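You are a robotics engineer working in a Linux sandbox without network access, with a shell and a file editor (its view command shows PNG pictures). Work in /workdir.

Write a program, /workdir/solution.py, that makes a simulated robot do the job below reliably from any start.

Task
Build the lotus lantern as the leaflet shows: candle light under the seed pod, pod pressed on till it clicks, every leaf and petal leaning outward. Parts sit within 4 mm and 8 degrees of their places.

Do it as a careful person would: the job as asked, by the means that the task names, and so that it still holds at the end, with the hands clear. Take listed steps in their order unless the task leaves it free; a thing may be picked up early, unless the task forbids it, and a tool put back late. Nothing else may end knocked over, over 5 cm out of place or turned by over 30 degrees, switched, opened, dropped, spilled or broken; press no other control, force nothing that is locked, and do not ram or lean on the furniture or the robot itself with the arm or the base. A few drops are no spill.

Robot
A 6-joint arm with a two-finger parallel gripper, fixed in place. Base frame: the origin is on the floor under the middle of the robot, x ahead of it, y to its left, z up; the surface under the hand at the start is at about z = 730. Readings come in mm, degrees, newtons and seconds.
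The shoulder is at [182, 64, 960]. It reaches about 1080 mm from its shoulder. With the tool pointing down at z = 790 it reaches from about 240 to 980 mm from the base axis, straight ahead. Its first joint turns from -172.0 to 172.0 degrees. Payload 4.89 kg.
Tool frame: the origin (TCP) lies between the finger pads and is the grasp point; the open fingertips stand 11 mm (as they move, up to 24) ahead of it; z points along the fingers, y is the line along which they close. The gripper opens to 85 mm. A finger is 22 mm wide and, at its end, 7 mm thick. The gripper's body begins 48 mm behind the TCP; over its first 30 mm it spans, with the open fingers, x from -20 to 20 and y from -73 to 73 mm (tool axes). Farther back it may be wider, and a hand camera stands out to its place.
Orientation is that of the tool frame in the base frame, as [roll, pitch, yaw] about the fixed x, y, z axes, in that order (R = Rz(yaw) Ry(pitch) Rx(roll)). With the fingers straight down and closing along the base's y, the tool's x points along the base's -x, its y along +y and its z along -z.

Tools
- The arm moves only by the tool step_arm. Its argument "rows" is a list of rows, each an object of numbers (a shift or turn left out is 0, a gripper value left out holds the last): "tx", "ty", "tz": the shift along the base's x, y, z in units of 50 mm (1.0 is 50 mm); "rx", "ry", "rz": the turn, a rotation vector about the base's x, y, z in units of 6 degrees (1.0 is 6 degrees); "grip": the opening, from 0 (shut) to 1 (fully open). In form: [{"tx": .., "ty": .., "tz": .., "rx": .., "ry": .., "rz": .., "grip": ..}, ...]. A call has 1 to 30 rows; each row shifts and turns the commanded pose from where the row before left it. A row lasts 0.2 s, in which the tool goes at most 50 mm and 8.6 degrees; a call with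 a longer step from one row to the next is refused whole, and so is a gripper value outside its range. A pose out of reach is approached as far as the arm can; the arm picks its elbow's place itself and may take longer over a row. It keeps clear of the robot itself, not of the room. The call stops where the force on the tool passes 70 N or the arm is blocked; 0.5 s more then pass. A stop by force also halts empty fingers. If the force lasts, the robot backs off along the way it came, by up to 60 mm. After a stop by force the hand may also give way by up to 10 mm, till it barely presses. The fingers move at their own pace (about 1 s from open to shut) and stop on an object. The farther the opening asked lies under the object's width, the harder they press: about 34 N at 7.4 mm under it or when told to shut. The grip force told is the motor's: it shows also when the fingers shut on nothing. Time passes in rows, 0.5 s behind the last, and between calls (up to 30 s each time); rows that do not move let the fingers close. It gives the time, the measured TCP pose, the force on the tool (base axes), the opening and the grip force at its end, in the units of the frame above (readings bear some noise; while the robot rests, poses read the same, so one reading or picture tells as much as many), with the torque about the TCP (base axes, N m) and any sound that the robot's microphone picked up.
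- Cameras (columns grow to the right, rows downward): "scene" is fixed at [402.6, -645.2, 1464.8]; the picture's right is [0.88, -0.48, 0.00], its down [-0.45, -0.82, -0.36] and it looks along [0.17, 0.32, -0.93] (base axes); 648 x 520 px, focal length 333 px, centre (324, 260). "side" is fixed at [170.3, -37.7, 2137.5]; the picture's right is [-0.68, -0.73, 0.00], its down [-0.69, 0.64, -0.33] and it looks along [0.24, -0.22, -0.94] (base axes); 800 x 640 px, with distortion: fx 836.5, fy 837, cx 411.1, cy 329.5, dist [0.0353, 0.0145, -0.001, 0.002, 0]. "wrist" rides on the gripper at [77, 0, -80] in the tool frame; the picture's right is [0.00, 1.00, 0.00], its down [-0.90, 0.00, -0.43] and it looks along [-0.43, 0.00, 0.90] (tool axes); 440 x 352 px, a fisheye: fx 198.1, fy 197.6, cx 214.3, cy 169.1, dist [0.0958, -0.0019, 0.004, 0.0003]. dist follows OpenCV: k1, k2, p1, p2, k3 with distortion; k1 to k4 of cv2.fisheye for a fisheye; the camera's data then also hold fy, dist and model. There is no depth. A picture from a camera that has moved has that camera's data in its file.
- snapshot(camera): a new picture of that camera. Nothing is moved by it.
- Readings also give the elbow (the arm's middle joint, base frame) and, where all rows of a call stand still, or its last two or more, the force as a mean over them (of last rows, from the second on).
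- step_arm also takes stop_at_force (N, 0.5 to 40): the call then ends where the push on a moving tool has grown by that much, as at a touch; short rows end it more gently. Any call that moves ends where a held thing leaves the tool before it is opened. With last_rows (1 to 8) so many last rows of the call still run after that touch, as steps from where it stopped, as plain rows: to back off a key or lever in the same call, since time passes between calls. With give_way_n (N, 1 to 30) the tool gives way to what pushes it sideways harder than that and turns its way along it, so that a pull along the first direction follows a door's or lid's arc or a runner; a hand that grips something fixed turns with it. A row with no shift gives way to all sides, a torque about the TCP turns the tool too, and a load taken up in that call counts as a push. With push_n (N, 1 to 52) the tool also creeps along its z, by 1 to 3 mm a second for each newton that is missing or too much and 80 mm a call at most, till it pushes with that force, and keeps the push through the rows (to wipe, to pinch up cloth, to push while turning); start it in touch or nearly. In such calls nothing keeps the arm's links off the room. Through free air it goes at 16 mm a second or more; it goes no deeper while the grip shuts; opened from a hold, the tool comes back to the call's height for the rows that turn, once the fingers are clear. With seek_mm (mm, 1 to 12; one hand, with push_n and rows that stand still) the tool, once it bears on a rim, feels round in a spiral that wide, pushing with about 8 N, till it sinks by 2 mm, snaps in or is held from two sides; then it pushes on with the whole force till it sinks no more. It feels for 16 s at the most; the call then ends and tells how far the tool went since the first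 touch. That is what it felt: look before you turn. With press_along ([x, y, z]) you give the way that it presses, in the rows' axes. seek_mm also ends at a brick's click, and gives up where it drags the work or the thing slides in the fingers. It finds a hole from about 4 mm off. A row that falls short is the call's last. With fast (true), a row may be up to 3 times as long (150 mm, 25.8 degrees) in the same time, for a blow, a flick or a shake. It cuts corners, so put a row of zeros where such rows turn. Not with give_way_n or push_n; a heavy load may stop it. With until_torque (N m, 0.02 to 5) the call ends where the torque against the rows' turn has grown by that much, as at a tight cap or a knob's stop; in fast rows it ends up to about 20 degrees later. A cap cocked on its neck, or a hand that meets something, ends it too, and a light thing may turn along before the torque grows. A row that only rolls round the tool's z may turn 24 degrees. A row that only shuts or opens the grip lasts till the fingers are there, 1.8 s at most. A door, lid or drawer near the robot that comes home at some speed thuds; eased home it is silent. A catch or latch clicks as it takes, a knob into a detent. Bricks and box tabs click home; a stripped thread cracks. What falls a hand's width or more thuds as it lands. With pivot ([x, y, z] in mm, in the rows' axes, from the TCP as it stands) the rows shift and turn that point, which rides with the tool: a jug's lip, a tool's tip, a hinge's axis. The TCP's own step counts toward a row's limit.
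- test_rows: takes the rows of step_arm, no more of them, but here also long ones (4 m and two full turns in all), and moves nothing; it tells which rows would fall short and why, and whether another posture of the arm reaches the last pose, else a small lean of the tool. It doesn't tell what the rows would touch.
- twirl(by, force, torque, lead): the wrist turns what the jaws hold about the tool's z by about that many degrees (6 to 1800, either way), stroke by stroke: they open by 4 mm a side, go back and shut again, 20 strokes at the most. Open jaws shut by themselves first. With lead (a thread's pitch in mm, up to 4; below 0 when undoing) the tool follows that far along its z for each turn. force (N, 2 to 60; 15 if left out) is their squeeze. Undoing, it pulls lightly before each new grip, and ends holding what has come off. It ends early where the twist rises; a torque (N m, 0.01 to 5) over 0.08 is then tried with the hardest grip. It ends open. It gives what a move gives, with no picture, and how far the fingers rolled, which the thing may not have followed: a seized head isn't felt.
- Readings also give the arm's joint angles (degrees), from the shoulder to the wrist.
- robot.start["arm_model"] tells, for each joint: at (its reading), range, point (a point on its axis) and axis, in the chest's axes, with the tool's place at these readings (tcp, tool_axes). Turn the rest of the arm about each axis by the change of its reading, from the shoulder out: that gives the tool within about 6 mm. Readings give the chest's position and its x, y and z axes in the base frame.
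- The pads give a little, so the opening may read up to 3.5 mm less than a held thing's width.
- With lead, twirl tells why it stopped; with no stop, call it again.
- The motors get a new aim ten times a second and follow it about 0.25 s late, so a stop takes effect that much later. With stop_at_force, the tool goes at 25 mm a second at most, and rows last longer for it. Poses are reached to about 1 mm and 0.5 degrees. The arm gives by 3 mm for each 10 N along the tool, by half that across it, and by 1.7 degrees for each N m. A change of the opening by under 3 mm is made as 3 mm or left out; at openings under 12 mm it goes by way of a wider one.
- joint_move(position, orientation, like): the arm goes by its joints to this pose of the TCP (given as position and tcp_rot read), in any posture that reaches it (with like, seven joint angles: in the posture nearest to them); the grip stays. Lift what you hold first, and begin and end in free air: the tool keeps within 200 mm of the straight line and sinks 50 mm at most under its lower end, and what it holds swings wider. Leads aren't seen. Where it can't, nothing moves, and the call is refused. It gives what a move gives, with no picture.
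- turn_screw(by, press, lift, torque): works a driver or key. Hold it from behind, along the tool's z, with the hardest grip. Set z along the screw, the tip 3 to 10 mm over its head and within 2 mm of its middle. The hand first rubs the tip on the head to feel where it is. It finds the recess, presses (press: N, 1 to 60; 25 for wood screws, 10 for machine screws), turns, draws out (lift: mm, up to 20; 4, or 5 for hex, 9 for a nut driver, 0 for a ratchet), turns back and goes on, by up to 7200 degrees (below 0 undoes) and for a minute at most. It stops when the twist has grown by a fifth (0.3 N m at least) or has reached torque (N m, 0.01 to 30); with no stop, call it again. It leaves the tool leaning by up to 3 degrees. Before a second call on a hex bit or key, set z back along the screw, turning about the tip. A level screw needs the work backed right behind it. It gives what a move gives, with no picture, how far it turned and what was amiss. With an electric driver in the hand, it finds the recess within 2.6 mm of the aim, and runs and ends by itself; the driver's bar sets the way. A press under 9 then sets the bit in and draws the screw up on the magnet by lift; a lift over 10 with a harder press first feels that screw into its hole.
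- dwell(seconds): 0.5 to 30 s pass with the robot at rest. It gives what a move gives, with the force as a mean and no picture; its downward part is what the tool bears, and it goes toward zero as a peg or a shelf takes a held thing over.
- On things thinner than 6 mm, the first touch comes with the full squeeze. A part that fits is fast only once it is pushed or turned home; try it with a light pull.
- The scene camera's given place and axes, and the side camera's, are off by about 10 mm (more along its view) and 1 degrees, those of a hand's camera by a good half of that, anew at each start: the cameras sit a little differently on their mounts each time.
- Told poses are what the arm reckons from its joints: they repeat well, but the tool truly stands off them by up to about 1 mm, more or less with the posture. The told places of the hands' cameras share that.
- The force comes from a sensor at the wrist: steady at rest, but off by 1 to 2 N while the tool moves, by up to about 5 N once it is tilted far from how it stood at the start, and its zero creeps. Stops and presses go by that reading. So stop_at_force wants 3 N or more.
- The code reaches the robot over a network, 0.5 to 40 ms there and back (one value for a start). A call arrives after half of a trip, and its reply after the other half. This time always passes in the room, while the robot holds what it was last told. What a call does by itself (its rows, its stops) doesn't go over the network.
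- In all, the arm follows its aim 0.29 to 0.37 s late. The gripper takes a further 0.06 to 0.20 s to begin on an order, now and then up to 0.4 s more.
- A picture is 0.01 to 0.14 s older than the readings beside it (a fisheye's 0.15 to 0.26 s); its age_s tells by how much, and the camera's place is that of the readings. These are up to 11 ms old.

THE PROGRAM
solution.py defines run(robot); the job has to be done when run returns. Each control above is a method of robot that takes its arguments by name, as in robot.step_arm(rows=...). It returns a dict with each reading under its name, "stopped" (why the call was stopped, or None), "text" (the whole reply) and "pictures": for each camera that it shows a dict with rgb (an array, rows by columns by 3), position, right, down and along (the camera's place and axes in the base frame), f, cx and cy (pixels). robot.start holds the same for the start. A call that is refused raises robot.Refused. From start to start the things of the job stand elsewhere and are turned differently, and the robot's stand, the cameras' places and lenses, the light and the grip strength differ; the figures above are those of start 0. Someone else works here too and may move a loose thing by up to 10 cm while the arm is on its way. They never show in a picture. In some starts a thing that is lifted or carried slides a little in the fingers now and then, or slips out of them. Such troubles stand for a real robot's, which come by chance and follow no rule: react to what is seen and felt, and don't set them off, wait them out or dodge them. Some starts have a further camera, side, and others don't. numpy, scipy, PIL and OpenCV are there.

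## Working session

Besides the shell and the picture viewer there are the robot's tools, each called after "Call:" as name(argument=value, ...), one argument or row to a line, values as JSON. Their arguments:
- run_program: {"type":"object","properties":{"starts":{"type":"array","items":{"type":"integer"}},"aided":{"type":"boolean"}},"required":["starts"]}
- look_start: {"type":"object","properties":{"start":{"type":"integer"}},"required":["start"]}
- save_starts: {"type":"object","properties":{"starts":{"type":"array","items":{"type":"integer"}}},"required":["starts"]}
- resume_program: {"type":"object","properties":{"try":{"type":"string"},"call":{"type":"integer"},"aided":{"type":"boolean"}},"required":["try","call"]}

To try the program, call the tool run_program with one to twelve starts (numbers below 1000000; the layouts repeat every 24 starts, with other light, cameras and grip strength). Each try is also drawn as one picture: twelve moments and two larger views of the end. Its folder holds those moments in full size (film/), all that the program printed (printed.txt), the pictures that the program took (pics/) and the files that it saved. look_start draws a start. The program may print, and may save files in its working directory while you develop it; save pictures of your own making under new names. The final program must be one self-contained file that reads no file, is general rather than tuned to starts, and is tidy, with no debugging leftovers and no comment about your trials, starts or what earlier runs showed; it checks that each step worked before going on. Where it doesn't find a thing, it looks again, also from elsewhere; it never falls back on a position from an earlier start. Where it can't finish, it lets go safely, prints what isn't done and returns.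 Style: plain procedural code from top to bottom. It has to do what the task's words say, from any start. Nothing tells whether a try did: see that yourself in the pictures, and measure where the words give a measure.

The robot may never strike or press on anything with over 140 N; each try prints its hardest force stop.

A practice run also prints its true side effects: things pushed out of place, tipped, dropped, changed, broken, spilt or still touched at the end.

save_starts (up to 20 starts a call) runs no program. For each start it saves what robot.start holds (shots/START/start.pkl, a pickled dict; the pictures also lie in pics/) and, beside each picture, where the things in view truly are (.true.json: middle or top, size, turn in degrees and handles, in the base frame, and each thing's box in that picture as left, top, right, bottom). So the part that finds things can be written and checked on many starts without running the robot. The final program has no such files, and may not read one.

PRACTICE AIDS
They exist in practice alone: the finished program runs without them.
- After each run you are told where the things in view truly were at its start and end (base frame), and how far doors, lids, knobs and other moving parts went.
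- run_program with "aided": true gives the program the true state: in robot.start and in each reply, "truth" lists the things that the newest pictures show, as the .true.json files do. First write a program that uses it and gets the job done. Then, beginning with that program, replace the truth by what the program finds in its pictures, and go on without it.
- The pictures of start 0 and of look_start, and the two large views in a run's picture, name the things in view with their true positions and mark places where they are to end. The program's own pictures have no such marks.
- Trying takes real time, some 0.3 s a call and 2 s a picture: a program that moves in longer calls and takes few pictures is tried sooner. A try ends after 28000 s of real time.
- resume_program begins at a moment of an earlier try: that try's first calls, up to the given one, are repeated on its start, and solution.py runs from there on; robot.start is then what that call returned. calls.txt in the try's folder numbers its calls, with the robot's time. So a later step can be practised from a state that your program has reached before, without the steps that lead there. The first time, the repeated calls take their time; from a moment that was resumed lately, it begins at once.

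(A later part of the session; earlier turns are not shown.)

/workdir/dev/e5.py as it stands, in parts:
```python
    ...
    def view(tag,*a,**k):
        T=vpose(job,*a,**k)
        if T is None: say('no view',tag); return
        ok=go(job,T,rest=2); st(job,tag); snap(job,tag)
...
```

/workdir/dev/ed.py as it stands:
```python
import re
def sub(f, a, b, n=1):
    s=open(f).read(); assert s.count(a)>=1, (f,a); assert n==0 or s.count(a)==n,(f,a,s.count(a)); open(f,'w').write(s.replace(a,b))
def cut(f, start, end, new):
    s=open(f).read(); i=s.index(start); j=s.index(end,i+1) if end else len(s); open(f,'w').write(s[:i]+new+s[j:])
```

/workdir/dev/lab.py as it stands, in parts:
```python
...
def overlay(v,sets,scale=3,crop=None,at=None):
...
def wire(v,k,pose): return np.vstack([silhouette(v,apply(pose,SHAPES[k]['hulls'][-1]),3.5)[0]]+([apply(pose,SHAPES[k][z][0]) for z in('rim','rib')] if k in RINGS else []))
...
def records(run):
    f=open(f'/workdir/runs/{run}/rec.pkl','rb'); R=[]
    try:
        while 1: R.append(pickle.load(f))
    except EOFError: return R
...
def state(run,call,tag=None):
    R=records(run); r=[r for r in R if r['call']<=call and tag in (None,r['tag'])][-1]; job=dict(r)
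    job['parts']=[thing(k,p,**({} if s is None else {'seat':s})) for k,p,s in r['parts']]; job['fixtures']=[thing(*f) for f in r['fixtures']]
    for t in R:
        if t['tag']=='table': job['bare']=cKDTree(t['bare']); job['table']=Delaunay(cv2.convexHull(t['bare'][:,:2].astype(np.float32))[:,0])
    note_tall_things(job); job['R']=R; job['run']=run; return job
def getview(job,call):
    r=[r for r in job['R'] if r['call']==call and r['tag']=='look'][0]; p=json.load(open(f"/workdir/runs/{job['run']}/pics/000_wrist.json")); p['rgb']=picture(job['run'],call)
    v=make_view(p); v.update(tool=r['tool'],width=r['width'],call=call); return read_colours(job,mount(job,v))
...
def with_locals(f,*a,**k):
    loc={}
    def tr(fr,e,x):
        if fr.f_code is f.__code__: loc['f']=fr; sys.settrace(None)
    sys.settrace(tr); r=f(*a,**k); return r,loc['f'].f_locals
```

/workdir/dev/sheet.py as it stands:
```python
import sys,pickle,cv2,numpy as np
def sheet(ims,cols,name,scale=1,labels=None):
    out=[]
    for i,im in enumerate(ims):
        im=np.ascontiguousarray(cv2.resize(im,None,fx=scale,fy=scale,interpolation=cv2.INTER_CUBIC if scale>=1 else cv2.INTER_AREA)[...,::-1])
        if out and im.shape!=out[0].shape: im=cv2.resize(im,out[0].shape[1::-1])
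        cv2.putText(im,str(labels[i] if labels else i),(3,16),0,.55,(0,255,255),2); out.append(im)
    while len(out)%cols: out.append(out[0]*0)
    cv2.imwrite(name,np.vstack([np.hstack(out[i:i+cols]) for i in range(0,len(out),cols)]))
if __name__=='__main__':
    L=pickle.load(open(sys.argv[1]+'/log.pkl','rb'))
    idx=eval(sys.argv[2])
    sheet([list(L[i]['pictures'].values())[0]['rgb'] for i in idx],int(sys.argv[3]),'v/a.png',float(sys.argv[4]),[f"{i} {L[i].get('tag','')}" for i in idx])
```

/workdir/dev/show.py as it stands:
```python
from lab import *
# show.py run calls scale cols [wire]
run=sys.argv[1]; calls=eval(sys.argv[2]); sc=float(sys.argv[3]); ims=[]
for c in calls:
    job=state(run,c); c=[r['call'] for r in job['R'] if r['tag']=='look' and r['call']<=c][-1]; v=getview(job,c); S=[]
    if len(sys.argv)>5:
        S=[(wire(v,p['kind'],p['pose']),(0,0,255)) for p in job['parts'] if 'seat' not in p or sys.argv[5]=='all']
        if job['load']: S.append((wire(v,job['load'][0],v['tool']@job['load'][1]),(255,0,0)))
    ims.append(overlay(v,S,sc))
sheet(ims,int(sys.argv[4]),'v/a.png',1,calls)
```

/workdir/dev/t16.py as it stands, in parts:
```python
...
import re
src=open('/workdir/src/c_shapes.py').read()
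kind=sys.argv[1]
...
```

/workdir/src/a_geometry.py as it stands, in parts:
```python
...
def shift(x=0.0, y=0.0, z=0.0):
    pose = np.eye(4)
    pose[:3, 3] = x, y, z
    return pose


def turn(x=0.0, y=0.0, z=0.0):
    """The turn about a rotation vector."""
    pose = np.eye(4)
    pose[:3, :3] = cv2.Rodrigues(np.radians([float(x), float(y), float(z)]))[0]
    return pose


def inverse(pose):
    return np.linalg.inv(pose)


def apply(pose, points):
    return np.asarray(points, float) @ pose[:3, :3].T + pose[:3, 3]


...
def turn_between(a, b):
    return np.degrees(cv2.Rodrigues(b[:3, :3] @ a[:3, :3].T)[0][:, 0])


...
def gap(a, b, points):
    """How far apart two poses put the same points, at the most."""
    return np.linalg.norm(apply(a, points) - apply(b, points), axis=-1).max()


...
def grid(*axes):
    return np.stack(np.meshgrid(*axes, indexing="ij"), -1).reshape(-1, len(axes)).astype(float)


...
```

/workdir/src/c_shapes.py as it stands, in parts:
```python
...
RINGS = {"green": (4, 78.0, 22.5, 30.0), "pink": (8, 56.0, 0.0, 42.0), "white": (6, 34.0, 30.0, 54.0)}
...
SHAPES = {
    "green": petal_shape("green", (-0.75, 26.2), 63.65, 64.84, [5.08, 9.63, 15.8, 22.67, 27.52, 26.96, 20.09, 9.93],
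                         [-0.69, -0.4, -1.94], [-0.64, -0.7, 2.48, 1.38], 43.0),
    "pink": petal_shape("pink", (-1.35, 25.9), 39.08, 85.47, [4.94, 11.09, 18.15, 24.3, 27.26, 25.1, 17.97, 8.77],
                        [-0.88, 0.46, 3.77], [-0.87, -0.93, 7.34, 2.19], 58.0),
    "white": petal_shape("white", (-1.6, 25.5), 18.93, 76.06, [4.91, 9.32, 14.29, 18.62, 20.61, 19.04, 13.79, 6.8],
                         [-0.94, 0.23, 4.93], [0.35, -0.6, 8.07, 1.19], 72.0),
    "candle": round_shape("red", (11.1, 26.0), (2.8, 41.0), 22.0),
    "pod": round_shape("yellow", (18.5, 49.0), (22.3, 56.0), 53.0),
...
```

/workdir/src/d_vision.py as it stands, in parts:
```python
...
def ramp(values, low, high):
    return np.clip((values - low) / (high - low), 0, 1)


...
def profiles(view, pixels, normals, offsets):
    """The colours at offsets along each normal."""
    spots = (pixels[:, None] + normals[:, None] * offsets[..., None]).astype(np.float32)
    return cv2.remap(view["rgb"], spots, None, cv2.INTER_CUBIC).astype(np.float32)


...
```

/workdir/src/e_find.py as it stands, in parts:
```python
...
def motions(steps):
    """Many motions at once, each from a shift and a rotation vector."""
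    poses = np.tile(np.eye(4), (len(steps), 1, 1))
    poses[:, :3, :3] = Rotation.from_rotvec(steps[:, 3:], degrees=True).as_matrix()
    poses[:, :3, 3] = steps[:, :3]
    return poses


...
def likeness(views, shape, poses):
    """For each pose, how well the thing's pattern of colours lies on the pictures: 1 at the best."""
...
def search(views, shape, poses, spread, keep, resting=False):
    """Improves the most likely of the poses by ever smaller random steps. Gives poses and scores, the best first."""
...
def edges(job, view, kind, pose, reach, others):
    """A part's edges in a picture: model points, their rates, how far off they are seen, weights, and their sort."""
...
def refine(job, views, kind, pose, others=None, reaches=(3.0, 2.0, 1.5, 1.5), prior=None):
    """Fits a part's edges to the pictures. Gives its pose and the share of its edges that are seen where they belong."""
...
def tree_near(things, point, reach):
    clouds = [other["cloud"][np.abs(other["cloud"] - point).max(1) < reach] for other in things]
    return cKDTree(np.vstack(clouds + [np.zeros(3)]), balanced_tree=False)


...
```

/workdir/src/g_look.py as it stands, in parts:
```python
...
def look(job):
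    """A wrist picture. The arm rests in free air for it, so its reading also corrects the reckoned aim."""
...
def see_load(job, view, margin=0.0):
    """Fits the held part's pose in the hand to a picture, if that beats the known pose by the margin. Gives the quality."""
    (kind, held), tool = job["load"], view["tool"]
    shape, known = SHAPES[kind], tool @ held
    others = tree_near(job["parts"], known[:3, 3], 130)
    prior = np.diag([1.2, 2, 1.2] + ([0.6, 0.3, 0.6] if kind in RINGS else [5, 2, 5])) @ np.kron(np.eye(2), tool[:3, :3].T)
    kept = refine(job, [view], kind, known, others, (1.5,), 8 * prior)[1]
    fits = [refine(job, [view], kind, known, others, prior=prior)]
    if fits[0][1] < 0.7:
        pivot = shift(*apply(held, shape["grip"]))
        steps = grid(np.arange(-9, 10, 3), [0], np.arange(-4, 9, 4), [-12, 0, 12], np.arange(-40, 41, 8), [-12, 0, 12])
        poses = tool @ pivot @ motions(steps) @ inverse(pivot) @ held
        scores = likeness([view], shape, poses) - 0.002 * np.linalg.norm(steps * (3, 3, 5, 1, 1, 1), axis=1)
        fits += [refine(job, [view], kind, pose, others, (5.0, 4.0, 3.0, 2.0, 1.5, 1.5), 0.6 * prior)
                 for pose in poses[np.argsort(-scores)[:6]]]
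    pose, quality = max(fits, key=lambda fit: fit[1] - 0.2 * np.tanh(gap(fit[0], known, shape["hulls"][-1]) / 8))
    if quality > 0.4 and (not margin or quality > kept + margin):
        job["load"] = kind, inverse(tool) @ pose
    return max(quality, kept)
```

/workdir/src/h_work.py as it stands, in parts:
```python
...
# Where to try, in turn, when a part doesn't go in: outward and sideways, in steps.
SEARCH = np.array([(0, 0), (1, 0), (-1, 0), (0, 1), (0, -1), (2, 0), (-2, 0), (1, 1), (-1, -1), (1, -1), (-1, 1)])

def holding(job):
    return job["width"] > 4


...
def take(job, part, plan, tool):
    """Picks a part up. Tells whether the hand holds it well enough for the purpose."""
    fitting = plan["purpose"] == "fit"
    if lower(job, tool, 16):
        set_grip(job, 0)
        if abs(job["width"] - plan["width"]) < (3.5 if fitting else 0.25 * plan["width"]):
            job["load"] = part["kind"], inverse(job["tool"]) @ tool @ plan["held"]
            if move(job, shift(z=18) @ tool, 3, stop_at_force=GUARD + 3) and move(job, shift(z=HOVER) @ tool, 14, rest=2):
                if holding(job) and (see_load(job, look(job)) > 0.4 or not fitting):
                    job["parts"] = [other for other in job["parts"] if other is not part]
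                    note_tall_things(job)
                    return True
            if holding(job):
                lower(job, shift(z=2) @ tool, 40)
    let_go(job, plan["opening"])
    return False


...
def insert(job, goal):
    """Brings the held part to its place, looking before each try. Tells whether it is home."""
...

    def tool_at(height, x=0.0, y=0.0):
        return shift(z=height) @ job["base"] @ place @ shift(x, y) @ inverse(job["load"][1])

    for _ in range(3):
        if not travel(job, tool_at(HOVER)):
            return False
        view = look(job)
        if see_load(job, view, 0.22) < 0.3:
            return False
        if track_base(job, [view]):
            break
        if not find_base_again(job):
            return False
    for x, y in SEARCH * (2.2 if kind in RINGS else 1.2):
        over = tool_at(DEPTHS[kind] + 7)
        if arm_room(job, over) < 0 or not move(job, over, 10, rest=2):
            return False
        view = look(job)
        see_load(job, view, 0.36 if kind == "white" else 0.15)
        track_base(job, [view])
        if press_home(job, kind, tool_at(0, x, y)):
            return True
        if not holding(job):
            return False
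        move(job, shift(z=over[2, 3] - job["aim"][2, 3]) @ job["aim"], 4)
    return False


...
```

```bash
cd /workdir && cat dev/hand.py; python3 dev/show.py 011_start249 "[828,832,847,875,1450,1456,1460,1690]" 1.1 4 wire >/dev/null; python3 dev/brief.py runs/011_start249 | cut -c1-170 | sed -n 161,200p
```

```text
from lab import *
ims=[]; N=[]
for a in sys.argv[3:]:
    run,C=a.split(':')
    for c in eval('['+C+']'):
        job=state(run,c); v=getview(job,c); k,h=job['load']; P=v['tool']@h; prior=v['tool']@state(run,c,'load')['prior']
        w=lambda P: wire(v,k,P) if k in RINGS else np.vstack([silhouette(v,apply(P,H),3.5)[0] for H in SHAPES[k]['hulls']])
        ims.append(overlay(v,[(w(prior),(0,0,255)),(w(P),(0,255,0))],float(sys.argv[1]),(440,440),apply(prior,SHAPES[k]['centre']))); N.append('%s:%d'%(run[-3:],c))
sheet(ims,int(sys.argv[2]),'v/a.png',1,N)
1784 2441 press False 14.5:0 13.6:0 13.1:2 12.5:4 12.4:4
1792 2455 PUT (0.0, 55.2) white(-215,80,z6 r475 t72)
1792 2455 FIT False white (5, 55.2)
1798 2462 parts 19 new ['white(-217,79,z6 r474 t71) 1.65'] gone ['white(-215,80,z14 r475 t66)']
   ok: whF whF whF whF
1953 2690 TASK white(-369,-206,z6 r592 t71) fit c4.5 w41 o56 lean43 t27T m1.68 cpu132
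1955 2693 approach True q0.92 s1.0 [0.2 0.3 -0.]
1961 2702 take True w 41.0
1962 2707 !! stopped in row 19: LOST ['heard: thud, thud'] [-0.2, 1.2, 1.7] 14.8
1963 2708 FIT False white (5, 44.5)
1969 2717 parts 19 new ['white(-16,-225,z11 r820 t79) 1.59'] gone []
   ok: whC whF
2027 2808 SURVEY []
2061 2855 parts 20 new ['white(167,-113,z5 r904 t73) 1.23'] gone []
   ok: whC
2087 2892 TASK white(-216,-104,z6 r593 t71) fit c4.0 w41 o56 lean43 t27T m1.71 cpu148
2089 2898 approach True q0.83 s1.0 [-0.2 -0.1 -0.]
2095 2906 load q0.60/k0.31 [-0.4 1. 0.1] [1.3 0.9 0.4]
2095 2906 take True w 41.0
2097 2912 load q0.35/k0.15 [0. 0. 0.] [0. 0. 0.]
2097 2912 base q0.33 n24 [0. -0.3 0.]
2099 2914 load q0.40/k0.02 [0. 0. 0.] [0. 0. 0.]
2099 2914 base q0.24 n14 [-0.4 -0. 0.]
2107 2924 press False 14.8:-0 14.0:-0 11.9:-1 10.8:-0 10.4:1 10.5:5 10.5:3
2110 2927 load q0.48/k0.06 [-1.3 -1.4 -2.3] [-1.7 3.7 -0.2]
2110 2927 base q0.28 n14 [-0.1 -0.1 0.]
2121 2940 press False 14.7:-0 13.6:0 12.4:0 10.6:0 9.5:0 7.7:2 7.6:8 7.5:10 7.3:15 7.4:5
2124 2943 load q0.50/k0.44 [0. 0. -0.] [0. 0. 0.]
2124 2943 base q0.28 n13 [0.3 -0.2 -0.]
2140 2963 press False 14.8:0 13.9:-0 12.6:-0 10.5:0 9.7:0 7.5:0 4.8:1 1.5:0 0.7:1 -0.4:0 -2.3:0 -3.3:0 -4.4:0 -6.2:1 -7.0:1
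2143 2967 load q0.52/k0.39 [0. 0. -0.] [0. 0. 0.]
2143 2967 base q0.25 n12 [0.3 -0.2 0.]
2154 2981 press False 14.7:0 13.5:0 11.7:0 10.6:0 9.4:0 7.4:3 7.3:8 7.2:10 6.7:14 6.8:5
2157 2983 load q0.52/k0.30 [0. 0. -0.] [0. 0. 0.]
2157 2983 base q0.21 n12 [0.4 -0.1 0.]
2174 3005 press False 14.8:0 14.0:0 11.7:0 10.9:0 9.9:0 6.6:0 4.9:1 1.8:1 0.8:1 -0.7:1 -1.8:0 -3.1:1 -4.0:0 -5.9:1 -6.9:0 -8.6:1 aside [-1. 0.]
2177 3008 load q0.56/k0.40 [0. 0. -0.] [0. 0. 0.]
2177 3008 base q0.22 n12 [0.1 0.2 -0.]
2188 3022 press False 14.6:0 13.7:0 12.6:0 10.7:0 9.7:0 7.3:0 6.8:7 6.7:8 6.6:13 6.7:5
2191 3025 load q0.61/k0.27 [0. 0. -0.] [0. 0. 0.]
```

View /workdir/v/a.png

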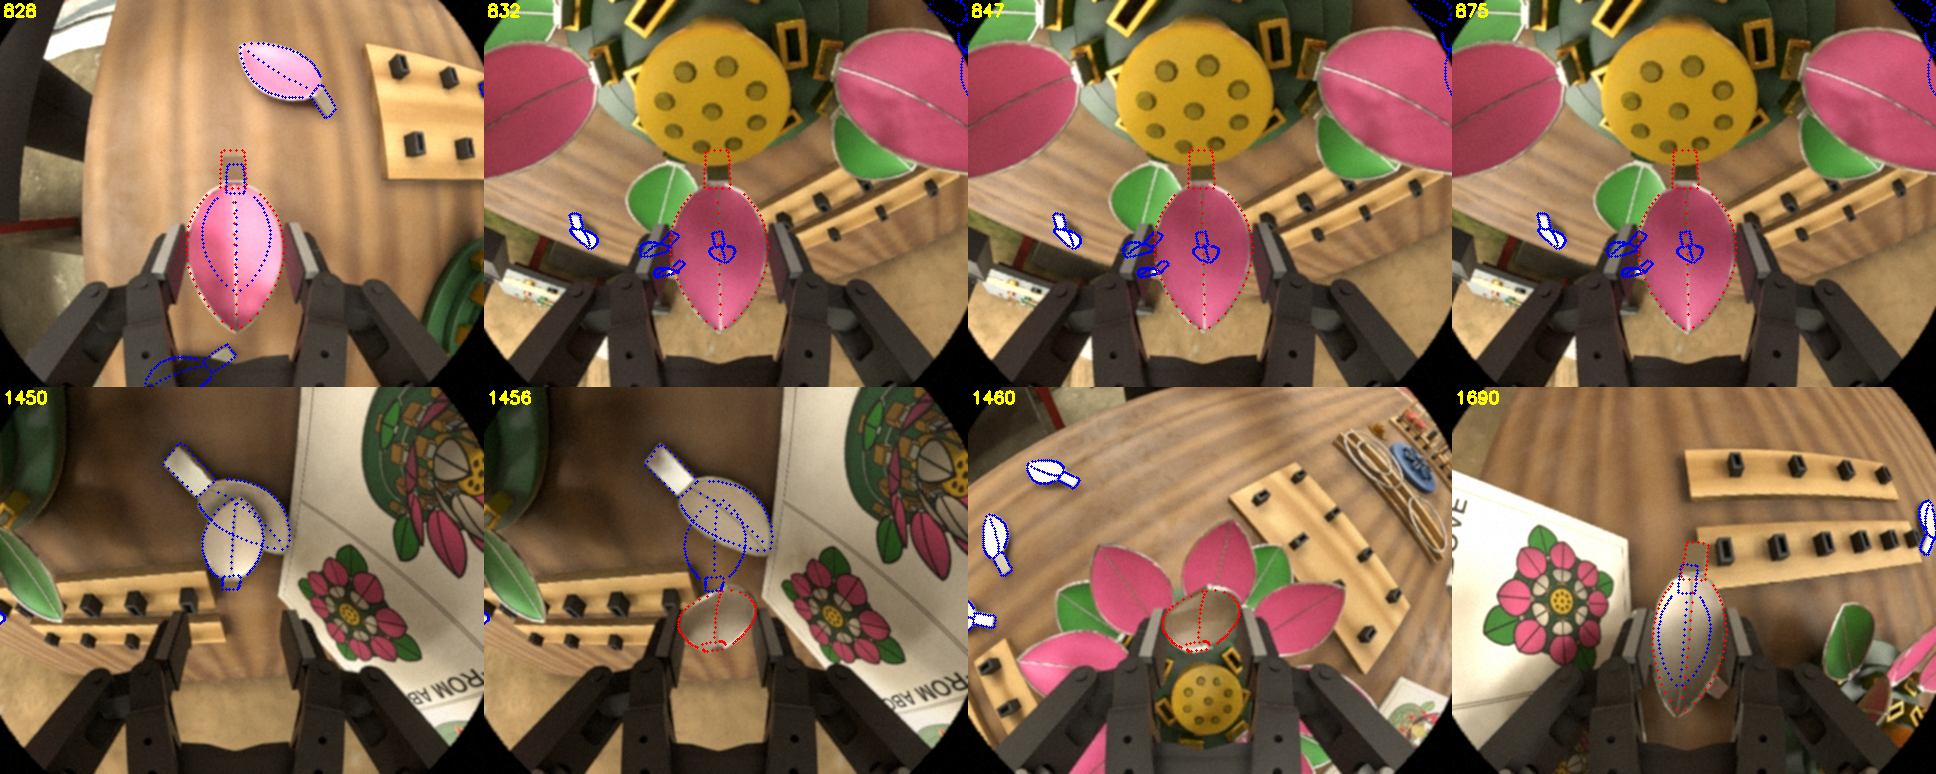

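```bash
cd /workdir && cat dev/t30.py; cat > dev/t36.py <<'E'
from lab import *
import re
# for each low look before a press: quality, tab share, likeness, outcome
rows=[]
for run in sorted(os.path.basename(d) for d in glob.glob('/workdir/runs/011_start*')):
    L=open(f'/workdir/runs/{run}/out.txt').read().split('\n'); last=None; n=0
    for l in L:
        if 'TASK' in l: n=0; task=l
        if ' load q' in l: last=int(l.split()[0])
        if ' press ' in l:
            n+=1
            if n>2 or 'candle' in task or 'pod' in task or int(l.split()[1])>3200: continue
            job=state(run,last,'load'); v=getview(job,last); k,h=job['load']; P=v['tool']@h
            others=tree_near(job['parts'],P[:3,3],130)
            pts,rates,miss,w,sorts=edges(job,v,k,P,1.5,others); a=w*ramp(np.abs(miss),1.2,0.6)
            t=sorts=='tab'
            rows.append((run[-3:],last,k,'T' if re.search(r't\d+T',task) else '-',n,'True' in l.split()[3],a.mean(),t.sum(),a[t].mean() if t.any() else -1,a[sorts=='rim'].mean(),likeness([v],SHAPES[k],P[None])[0]))
pickle.dump(rows,open('/workdir/dev/t36.pkl','wb'))
for k in RINGS:
  for T in '-T':
    for ok in (True,False):
        R=[r for r in rows if r[2]==k and r[3]==T and r[5]==ok]
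        if not R: continue
        A=np.array([r[6:] for r in R]); print(k,T,ok,len(R),'min',A.min(0),'10%',np.percentile(A,10,axis=0),'med',np.median(A,0))
        if not ok:
            for r in R: print('    ',r[:5],np.array(r[6:]))
E
python3 dev/t36.py
```

```text
from lab import *
import lab
# replay in-hand estimates: lift estimate, then what later pictures say
for run in sys.argv[2:]:
  R=records(run); held=None
  for r in R:
    if r['tag']=='task': held=None; purpose=r['plan']['purpose']; line=''
    if r['tag']=='load' and purpose=='fit' and r['load'][0] in sys.argv[1]:
        job=state(run,r['call'],'load'); v=getview(job,r['call']); k=r['load'][0]
        first=held is None; held=r['prior'] if first else held; job['load']=(k,held)
        loc={}
        def tr(f,e,a):
            if f.f_code.co_name=='see_load': loc['f']=f; sys.settrace(None)
        sys.settrace(tr); see_load(job,v); l=loc['f'].f_locals
        d=inverse(held)@job['load'][1]
        if first: held=job['load'][1]; print('\n',run[-1],r['call'],k,end=': '); n=0
        n+=1
        if n<5: print('k%.2f q%.2f (%.1f %.1f %.1f) |'%(l['kept'],l['quality'],*d[:3,3]),end=' ')
green - True 8 min [ 0.82 16.    0.56  0.97  0.51] 10% [ 0.87 16.    0.72  0.98  0.52] med [ 0.96 16.    0.92  0.99  0.56]
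green T True 23 min [ 0.91  0.   -1.    0.88  0.47] 10% [ 0.93  0.   -1.    0.92  0.51] med [ 0.99  0.   -1.    0.99  0.57]
pink - True 34 min [ 0.79  0.   -1.    0.94  0.43] 10% [ 0.84  0.   -1.    0.97  0.5 ] med [ 0.94  0.   -1.    0.99  0.59]
pink - False 6 min [ 0.81  0.   -1.    0.93  0.52] 10% [ 0.81  0.   -1.    0.94  0.52] med [0.82 2.   0.42 0.95 0.6 ]
     ('249', 832, 'pink', '-', 1) [0.82 2.   0.92 0.93 0.61]
     ('249', 847, 'pink', '-', 2) [0.82 2.   0.73 0.95 0.6 ]
     ('249', 1341, 'pink', '-', 1) [ 0.93  0.   -1.    1.    0.64]
     ('249', 1347, 'pink', '-', 2) [ 0.94  0.   -1.    0.98  0.64]
     ('256', 717, 'pink', '-', 1) [ 0.83 16.    0.44  0.95  0.52]
     ('256', 723, 'pink', '-', 2) [ 0.81 16.    0.4   0.94  0.52]
pink T True 21 min [ 0.79  0.   -1.    0.97  0.5 ] 10% [ 0.82  0.   -1.    0.97  0.5 ] med [ 0.94  0.   -1.    0.99  0.55]
white - True 14 min [ 0.73  0.   -1.    0.83  0.04] 10% [ 0.79  0.   -1.    0.84  0.07] med [ 0.85  0.   -1.    0.89  0.34]
white - False 10 min [ 0.45  0.   -1.    0.56  0.09] 10% [ 0.52  0.   -1.    0.66  0.11] med [ 0.93  0.   -1.    0.95  0.43]
     ('247', 1542, 'white', '-', 1) [ 0.92  0.   -1.    0.96  0.43]
     ('247', 1548, 'white', '-', 2) [ 0.93  0.   -1.    0.94  0.45]
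     ('247', 1731, 'white', '-', 1) [ 0.93  0.   -1.    0.96  0.37]
     ('247', 1738, 'white', '-', 2) [ 0.94  0.   -1.    0.96  0.36]
     ('247', 1828, 'white', '-', 1) [ 0.96  0.   -1.    0.97  0.44]
     ('247', 1835, 'white', '-', 2) [ 0.92  0.   -1.    0.96  0.43]
     ('247', 2230, 'white', '-', 1) [ 0.93  0.   -1.    0.94  0.44]
     ('247', 2237, 'white', '-', 2) [ 0.84  0.   -1.    0.94  0.47]
     ('249', 1694, 'white', '-', 1) [ 0.45  0.   -1.    0.56  0.11]
     ('249', 1704, 'white', '-', 2) [ 0.53  0.   -1.    0.67  0.09]
white T True 25 min [ 0.38  0.   -1.    0.36 -0.08] 10% [ 0.44  0.   -1.    0.55  0.03] med [ 0.69  0.   -1.    0.7   0.14]
white T False 20 min [ 0.05  0.   -1.    0.06 -0.01] 10% [ 0.35  0.   -1.    0.37  0.06] med [ 0.66  0.   -1.    0.54  0.33]
     ('247', 1212, 'white', 'T', 1) [ 0.87  0.   -1.    0.83  0.31]
     ('247', 1219, 'white', 'T', 2) [ 0.9   0.   -1.    0.89  0.36]
     ('247', 1308, 'white', 'T', 1) [ 0.71  0.   -1.    0.58  0.34]
     ('247', 1314, 'white', 'T', 2) [ 0.62  0.   -1.    0.43  0.44]
     ('247', 1400, 'white', 'T', 1) [ 0.45  0.   -1.    0.11  0.32]
     ('247', 1409, 'white', 'T', 2) [ 0.71  0.   -1.    0.55  0.4 ]
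     ('247', 1636, 'white', 'T', 1) [ 0.83  0.   -1.    0.74  0.34]
     ('247', 1642, 'white', 'T', 2) [ 0.63  0.   -1.    0.41  0.43]
     ('247', 1924, 'white', 'T', 1) [ 0.76  0.   -1.    0.72  0.29]
     ('247', 1930, 'white', 'T', 2) [ 0.69  0.   -1.    0.54  0.42]
     ('247', 2041, 'white', 'T', 1) [ 0.87  0.   -1.    0.83  0.3 ]
     ('247', 2047, 'white', 'T', 2) [ 0.64  0.   -1.    0.42  0.43]
     ('247', 2139, 'white', 'T', 1) [ 0.69  0.   -1.    0.58  0.28]
     ('247', 2145, 'white', 'T', 2) [ 0.59  0.   -1.    0.48  0.37]
     ('249', 1460, 'white', 'T', 1) [ 0.26  0.   -1.    0.4   0.07]
     ('249', 1474, 'white', 'T', 2) [ 0.36  0.   -1.    0.5   0.08]
     ('249', 2099, 'white', 'T', 1) [ 0.05  0.   -1.    0.06 -0.01]
     ('249', 2110, 'white', 'T', 2) [ 0.53  0.   -1.    0.59  0.02]
     ('260', 1152, 'white', 'T', 1) [0.73 6.   0.04 0.76 0.33]
     ('260', 1171, 'white', 'T', 2) [0.54 6.   0.06 0.45 0.36]
```

```bash
cd /workdir && cat > dev/t37.py <<'E'
from lab import *
run,c=sys.argv[1],int(sys.argv[2])
job=state(run,c,'load'); v=getview(job,c); k=job['load'][0]; held=job['prior']; shape=SHAPES[k]; tool=v['tool']; known=tool@held
prior = np.diag([1.2, 2, 1.2] + [0.6, 0.3, 0.6]) @ np.kron(np.eye(2), tool[:3, :3].T)
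pivot = shift(*apply(held, shape["grip"])); ims=[];N=[]
for a in range(-80,81,16):
    P=tool@pivot@turn(y=a)@inverse(pivot)@held
    P,q=refine(job,[v],k,P,None,(5.0, 4.0, 3.0, 2.0, 1.5, 1.5),0.6*prior); d=inverse(known)@P
    print(a,'q%.2f'%q,'lik %.2f'%likeness([v],shape,P[None])[0],turn_between(np.eye(4),d),apply(inverse(tool)@P,shape['grip'])-pivot[:3,3])
    ims.append(overlay(v,[(wire(v,k,P),(0,255,0))],1.6,(300,380),apply(known,shape['centre']))); N.append(a)
ims.append(overlay(v,[(np.zeros((1,3)),(0,255,0))],1.6,(300,380),apply(known,shape['centre'])));N.append(0)
sheet(ims,6,'v/a.png',1,N)
E
python3 dev/t37.py 011_start249 828; grep -h "load q" runs/011_start2{43,56,60,61}/out.txt -A1 | grep -B1 "take True" | grep load | awk '{print substr($4,2,4)}' | sort | awk '{a[NR]=$1} END {for(i=1;i<=NR;i+=6) printf "%s ",a[i]}'
```

```text
-80 q0.37 lik 0.29 [ -0.72 -78.04   0.37] [0.23 0.74 0.31]
-64 q0.53 lik 0.46 [ -0.45 -53.44   0.43] [3.16 0.67 3.45]
-48 q0.80 lik 0.70 [ -0.42 -37.53   0.45] [2.84 0.61 5.09]
-32 q0.76 lik 0.61 [  0.14 -18.62   0.94] [-0.19  0.56  3.57]
-16 q0.94 lik 0.60 [ -0.07 -12.51   0.72] [-0.96  0.6   2.89]
0 q0.85 lik 0.60 [ 0.21 -6.53  0.95] [-0.96  0.59  1.21]
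16 q0.64 lik 0.59 [ 0.42 -0.67  0.73] [-0.69  0.64 -0.49]
32 q0.30 lik 0.42 [ 0.31 22.82  0.16] [ 0.06  0.72 -0.71]
48 q0.35 lik 0.29 [ 0.48 46.78  0.08] [ 0.03  0.66 -0.13]
64 q0.26 lik 0.21 [ 0.58 65.54 -0.21] [0.03 0.68 0.06]
80 q0.42 lik 0.26 [ 0.31 84.19 -0.91] [-0.39  0.66 -0.49]
0.16 0.47 0.54 0.65 0.69 0.73 0.79 0.81 0.82 0.84 0.86 0.88 0.88 0.89 0.91 0.92 0.93 0.94 0.96 0.98 0.99 1.00 1.00 
```

View /workdir/v/a.png

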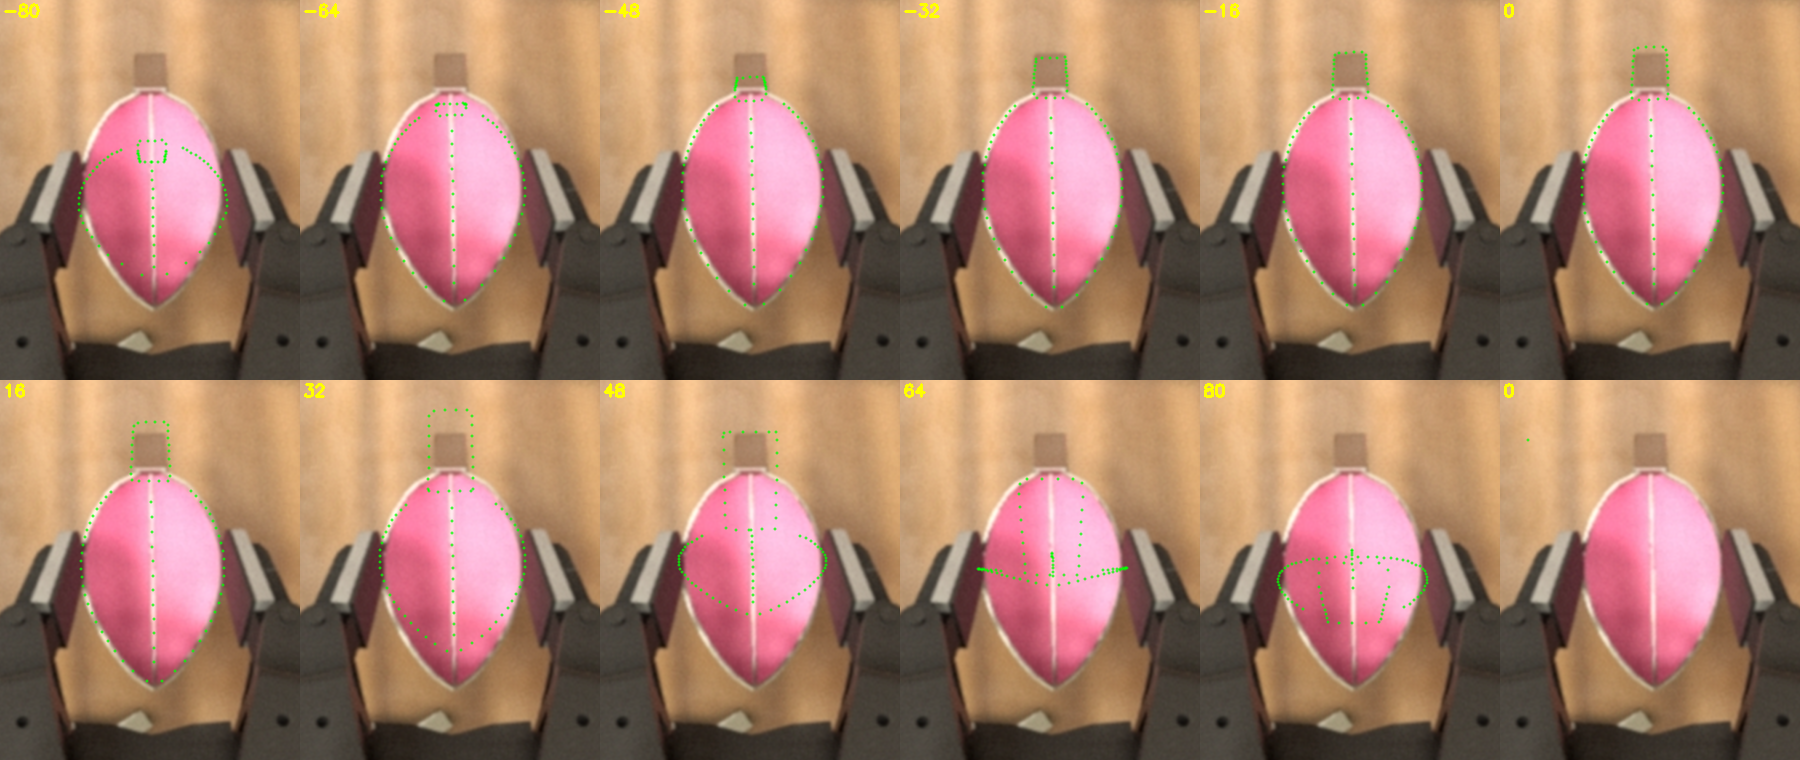

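```bash
cd /workdir && cp -r src src_011 && cat > /tmp/p1.py <<'E'
import sys; sys.path.insert(0,'dev')
from ed import *
cut('src/g_look.py','    if fits[0][1] < 0.7:','    pose, quality = max(fits',
'''    if kind in RINGS and fits[0][1] < 0.9:
        pivot = shift(*apply(held, shape["grip"]))
        steps = grid(np.arange(-9, 10, 3), [0], np.arange(-4, 9, 4), [-12, 0, 12], np.arange(-40, 41, 8), [-12, 0, 12])
        poses = tool @ pivot @ motions(steps) @ inverse(pivot) @ held
        scores = likeness([view], shape, poses) - 0.002 * np.linalg.norm(steps * (3, 3, 5, 1, 1, 1), axis=1)
        starts = {*np.argsort(-scores)[:5], *[(scores + (steps[:, 4] == pitch)).argmax() for pitch in (-16, -8, 0, 8, 16)]}
        fits += [refine(job, [view], kind, poses[start], others, (5.0, 4.0, 3.0, 2.0, 1.5, 1.5), 0.6 * prior) for start in starts]
''')
sub('src/c_shapes.py','(11.1, 26.0), (2.8, 41.0)','(11.1, 25.3), (2.8, 39.0)')
sub('src/d_vision.py','''    return cv2.remap(view["rgb"], spots, None, cv2.INTER_CUBIC).astype(np.float32)''',
'''    if not spots.size:
        return np.zeros(spots.shape[:2] + (3,), np.float32)
    return cv2.remap(view["rgb"], spots, None, cv2.INTER_CUBIC).astype(np.float32)''')
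sub('src/h_work.py','''SEARCH = np.array([(0, 0), (1, 0), (-1, 0), (0, 1), (0, -1), (2, 0), (-2, 0), (1, 1), (-1, -1), (1, -1), (-1, 1)])''',
'''SEARCH = np.array([(0, 0), (1, 0), (-1, 0), (0, 1), (0, -1)])''')
sub('src/h_work.py','''if holding(job) and (see_load(job, look(job)) > 0.4 or not fitting):''','''if holding(job) and (see_load(job, look(job)) > 0.4 or not fitting or part["kind"] not in RINGS):''')
sub('src/h_work.py','''        if see_load(job, view, 0.22) < 0.3:''','''        if kind in RINGS and see_load(job, view, 0.22) < 0.3:''')
sub('src/h_work.py','''        see_load(job, view, 0.36 if kind == "white" else 0.15)
''','''        if kind in RINGS or x or y:
            see_load(job, view, 0.36 if kind == "white" else 0.15)
''')
E
python3 /tmp/p1.py; cat > dev/t38.py <<'E'
from lab import *
import re
# replay the first in-hand fit of each take; report those that differ from the run's
n=0
for run in sorted(os.path.basename(d) for d in glob.glob('/workdir/runs/%s_start*'%sys.argv[1])):
  R=records(run); first=False
  for r in R:
    if r['tag']=='task': first=r['plan']['purpose']=='fit'
    if r['tag']=='load' and first and r['call']<2400:
        first=False; job=state(run,r['call'],'load'); v=getview(job,r['call']); k=r['load'][0]; job['load']=(k,r['prior']); n+=1
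        q,l=with_locals(see_load,job,v); g=gap(job['load'][1],r['load'][1],[(0,0,0)])
        if g>1 or k not in RINGS: print(run[-3:],r['call'],k,'k%.2f near%.2f q%.2f'%(l['kept'],l['fits'][0][1],l['quality']),'vs run %.1f'%g,'vs prior',(inverse(r['prior'])@job['load'][1])[:3,3])
print(n)
E
time python3 dev/t38.py 011
```

```text
240 54 candle k0.58 near0.67 q0.67 vs run 4.6 vs prior [ 0.43 -0.07  0.18]
240 137 pod k0.90 near0.90 q0.90 vs run 0.0 vs prior [ 0.02 -0.08 -0.18]
240 260 pod k0.73 near1.00 q1.00 vs run 0.0 vs prior [-0.3  -0.28 -0.55]
240 364 pod k0.09 near0.33 q0.33 vs run 5.7 vs prior [0. 0. 0.]
243 54 candle k0.40 near0.60 q0.60 vs run 3.3 vs prior [0.32 0.43 0.22]
243 204 candle k0.74 near0.72 q0.72 vs run 0.1 vs prior [ 0.17  0.02 -0.05]
243 247 pod k0.71 near0.92 q0.92 vs run 0.0 vs prior [-0.35  0.48 -0.28]
243 1103 white k0.38 near0.62 q0.62 vs run 2.3 vs prior [ 1.37  0.38 -0.57]
246 54 candle k0.68 near0.69 q0.69 vs run 0.1 vs prior [-0.02  0.31 -0.16]
246 98 pod k0.82 near0.90 q0.90 vs run 0.0 vs prior [-0.11  0.18 -0.29]
246 966 white k0.34 near0.75 q0.81 vs run 1.8 vs prior [-0.95 -0.35 -2.03]
247 54 candle k0.87 near0.88 q0.88 vs run 0.1 vs prior [ 0.14  0.03 -0.12]
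247 98 pod k0.87 near0.95 q0.95 vs run 0.0 vs prior [-0.21  0.24  0.39]
247 1113 white k0.70 near0.72 q0.87 vs run 4.3 vs prior [ 0.32 -0.19 -4.61]
247 1169 white k0.73 near0.82 q0.90 vs run 1.4 vs prior [-0.04  0.3  -0.97]
247 1632 white k0.67 near0.83 q0.97 vs run 6.6 vs prior [-2.49  0.49 -6.27]
247 2037 white k0.66 near0.72 q0.80 vs run 3.3 vs prior [-1.82 -0.1  -2.7 ]
249 54 candle k0.74 near0.77 q0.77 vs run 0.1 vs prior [ 0.22  0.02 -0.14]
249 97 pod k0.98 near0.99 q0.99 vs run 0.0 vs prior [ 0.03 -0.12 -0.29]
249 214 pod k0.98 near0.95 q0.95 vs run 0.0 vs prior [-0.02  0.06 -0.2 ]
249 828 pink k0.37 near0.73 q0.95 vs run 12.4 vs prior [15.17  0.27 -6.73]
252 54 candle k0.52 near0.61 q0.61 vs run 0.1 vs prior [ 0.42 -0.21  0.21]
252 161 candle k0.55 near0.60 q0.60 vs run 1.5 vs prior [0.07 0.35 0.06]
252 285 candle k0.63 near0.61 q0.61 vs run 9.3 vs prior [ 0.34 -0.01  0.03]
252 328 pod k0.82 near0.91 q0.91 vs run 0.0 vs prior [-0.12  0.18 -0.2 ]
252 570 pod k0.80 near0.88 q0.88 vs run 0.0 vs prior [-0.23  0.06 -0.3 ]
252 696 pod k0.10 near0.18 q0.18 vs run 13.0 vs prior [0. 0. 0.]
252 859 pod k0.64 near0.67 q0.67 vs run 0.0 vs prior [0.35 0.11 0.29]
252 970 pod k0.11 near0.38 q0.38 vs run 4.2 vs prior [0. 0. 0.]
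252 992 pod k0.87 near0.93 q0.93 vs run 0.0 vs prior [ 0.57  0.18 -0.15]
256 54 candle k0.73 near0.81 q0.81 vs run 0.1 vs prior [ 0.33  0.11 -0.01]
256 98 pod k0.78 near0.93 q0.93 vs run 0.0 vs prior [-0.16 -0.35 -0.37]
256 713 pink k0.40 near0.82 q0.97 vs run 3.2 vs prior [ 8.01 -0.57 -2.98]
256 1192 white k0.49 near0.81 q0.86 vs run 1.9 vs prior [-0.41  0.75 -1.77]
259 54 candle k0.63 near0.60 q0.60 vs run 6.1 vs prior [ 0.24 -0.01 -0.11]
259 98 pod k0.51 near0.90 q0.90 vs run 0.0 vs prior [-0.35  0.61 -0.64]
260 54 candle k0.67 near0.71 q0.71 vs run 0.1 vs prior [ 0.34 -0.03  0.02]
260 97 pod k0.87 near0.88 q0.88 vs run 0.0 vs prior [-0.22  0.11 -0.3 ]
260 1148 white k0.29 near0.46 q0.85 vs run 6.0 vs prior [-0.25  1.63 -8.19]
261 54 candle k0.59 near0.73 q0.73 vs run 0.1 vs prior [0.34 0.42 0.05]
261 98 pod k0.97 near0.99 q0.99 vs run 0.0 vs prior [-0.06  0.12 -0.24]
261 1045 white k0.40 near0.68 q0.87 vs run 4.8 vs prior [-2.37 -0.14 -6.61]
179
real	0m15.988s
user	0m15.383s
sys	0m0.296s
```

```bash
cd /workdir && grep -A9 "^1148" runs/011_start260/out.txt | cut -c1-200 | head -12; grep -B2 -A7 "^1045  .*load" runs/011_start261/out.txt | cut -c1-200;  grep -B2 -A7 "^1192  .*load" runs/011_start256/out.txt | cut -c1-200; grep -B2 -A7 "^ 966  .*load" runs/011_start246/out.txt | cut -c1-200
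```

```text
1148 1809    load q0.54/k0.29 [-0.1  0.8 -2.2] [ 4.4 -2.3 16.9]
1148 1809   take True w 40.6
1150 1814    load q0.61/k0.25 [ 8.1 -3.3 -4.9] [ -7.1 -13.2 -14.1]
1150 1814    base q0.70 n65 [ 0.3 -0.8  0.1]
1152 1816    load q0.61/k0.65 [-0. -0.  0.] [0. 0. 0.]
1152 1816    base q0.58 n32 [0.  0.4 0.1]
1168 1837   press False 14.9:-0 12.8:-1 11.6:-0 10.5:-0 9.4:-0 6.4:-1 5.9:2 5.3:7 -0.0:-1 -0.8:-0 -2.4:1 -3.5:1 -5.1:1 -5.8:1 -7.5:0 aside [-0.2  0.2] 
1171 1840    load q0.54/k0.45 [-0. -0.  0.] [0. 0. 0.]
1171 1840    base q0.77 n30 [ 0.2 -0.3  0.1]
1187 1862   press False 14.7:0 13.6:1 11.8:1 10.8:1 9.6:1 6.5:0 4.6:0 1.4:1 0.6:1 -1.4:1 -2.4:1 -3.4:1 -4.4:1 -6.0:1 -7.6:1 aside [0. 0.] 
1190 1865    load q0.52/k0.42 [-0. -0.  0.] [0. 0. 0.]
```

```bash
cd /workdir && awk '$1>=1038 && $1<=1075' runs/011_start261/out.txt | cut -c1-200; awk '$1>=1186 && $1<=1222' runs/011_start256/out.txt | cut -c1-200; awk '$1>=960 && $1<=995' runs/011_start246/out.txt | cut -c1-200
cat > dev/t39.py <<'E'
from lab import *
ims=[];N=[]
for a in sys.argv[1:]:
    run,c=a.split(':'); c=int(c); run='011_start'+run if len(run)==3 else run
    job=state(run,c,'load'); v=getview(job,c); k=job['load'][0]; prior=v['tool']@job['prior']; job['load']=(k,job['prior']); see_load(job,v); P=v['tool']@job['load'][1]
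    print(a,turn_between(np.eye(4),inverse(prior)@P),apply(inverse(v['tool'])@P,SHAPES[k]['grip'])-apply(job['prior'],SHAPES[k]['grip']))
    for S in ([(np.zeros((1,3)),(0,0,0))],[(wire(v,k,prior),(0,0,255)),(wire(v,k,P),(0,255,0))]):
        ims.append(overlay(v,S,2.6,(330,330),apply(prior,SHAPES[k]['centre']))); N.append(a)
sheet(ims[::2]+ims[1::2],len(ims)//2,'v/a.png',1,N[::2]*2)
E
python3 dev/t39.py 260:1148 261:1045 247:1632 247:1113
```

```text
1039 1509   approach True q0.84 s1.0 [ 0.1  0.4 -0. ]
1045 1517    load q0.91/k0.40 [-0.8 -0.2 -2.1] [ 0.1  0.6 -1. ]
1045 1517   take True w 40.9
1047 1522    load q0.71/k0.66 [0. 0. 0.] [0. 0. 0.]
1047 1522    base q0.66 n29 [ 0.1  0.1 -0. ]
1049 1524    load q0.84/k0.79 [0. 0. 0.] [0. 0. 0.]
1049 1524    base q0.53 n18 [-0.1  0.3 -0. ]
1069 1548   press True 14.3:0 13.4:-0 11.2:-0 10.9:1 9.0:0 6.8:-0 3.8:0 2.8:0 1.7:0 -0.3:0 -1.1:0 -2.1:0 -2.6:2 -2.7:5 -2.7:5 -2.7:3 -3.0:4 -2.9:2 -2.9:3 aside [0. 0.] True@2.4
1071 1551   FIT True white (3, 46.9)
1186 1756   approach True q0.84 s1.0 [-0.1 -0.3 -0. ]
1192 1764    load q0.81/k0.49 [ 0.3  0.7 -0. ] [0.7 0.1 1.3]
1192 1764   take True w 40.9
1194 1770    load q0.80/k0.47 [ 0.8 -0.2 -0.1] [-0.1 -0.   0.1]
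1194 1770    base q0.70 n32 [-0.2  0.4  0.1]
1196 1772    load q0.82/k0.81 [-0.  0.  0.] [0. 0. 0.]
1196 1772    base q0.59 n20 [-0.   0.   0.1]
1218 1799   press True 14.5:0 13.5:0 12.3:-0 10.9:1 9.9:1 7.1:0 3.9:0 2.8:0 1.7:0 0.7:0 -1.2:-0 -2.0:-0 -3.5:-0 -4.0:2 -3.8:5 -3.8:7 -3.9:5 -4.0:3 -4.0:3 -4.0:2 -4.1:5 aside [0. 0.] True@2.4
1220 1803   FIT True white (0, 46.9)
 960 1816   approach True q0.82 s1.0 [0.4 0.5 0. ]
 966 1824    load q0.75/k0.34 [ 0.  -0.3 -0.6] [-0.  -0.9 -0.5]
 966 1824   take True w 40.7
 969 1833    load q0.80/k0.55 [ 1.  -0.6 -3. ] [-1.3  1.2 -1.3]
 969 1833    base q0.55 n64 [-0.6  0.1  0. ]
 971 1835    load q0.81/k0.80 [0. 0. 0.] [0. 0. 0.]
 971 1835    base q0.64 n43 [ 0.  -0.2  0.1]
 987 1855   press True 14.4:-0 13.3:-0 12.4:-0 10.5:-0 9.3:-1 7.4:1 7.0:6 4.7:5 3.5:5 2.4:5 1.5:5 -0.5:5 -0.9:2 -1.2:1 -1.3:0 aside [0.1 0.3] True@1.0
 989 1859   FIT True white (0, 55.7)
 995 1881  TASK white(-199,-401,z6 r798 t72) fit c4.0 w41 o56 lean36 t36T m1.81 cpu525
260:1148 [1.1  1.17 2.5 ] [-4.27 -1.22  7.38]
261:1045 [ 0.04  1.58 -0.86] [-4.81  0.39  5.17]
247:1632 [ 0.56  1.65 -0.44] [-4.67  0.16  4.87]
247:1113 [-0.07  0.55 -1.04] [-3.68  0.37  3.11]
```

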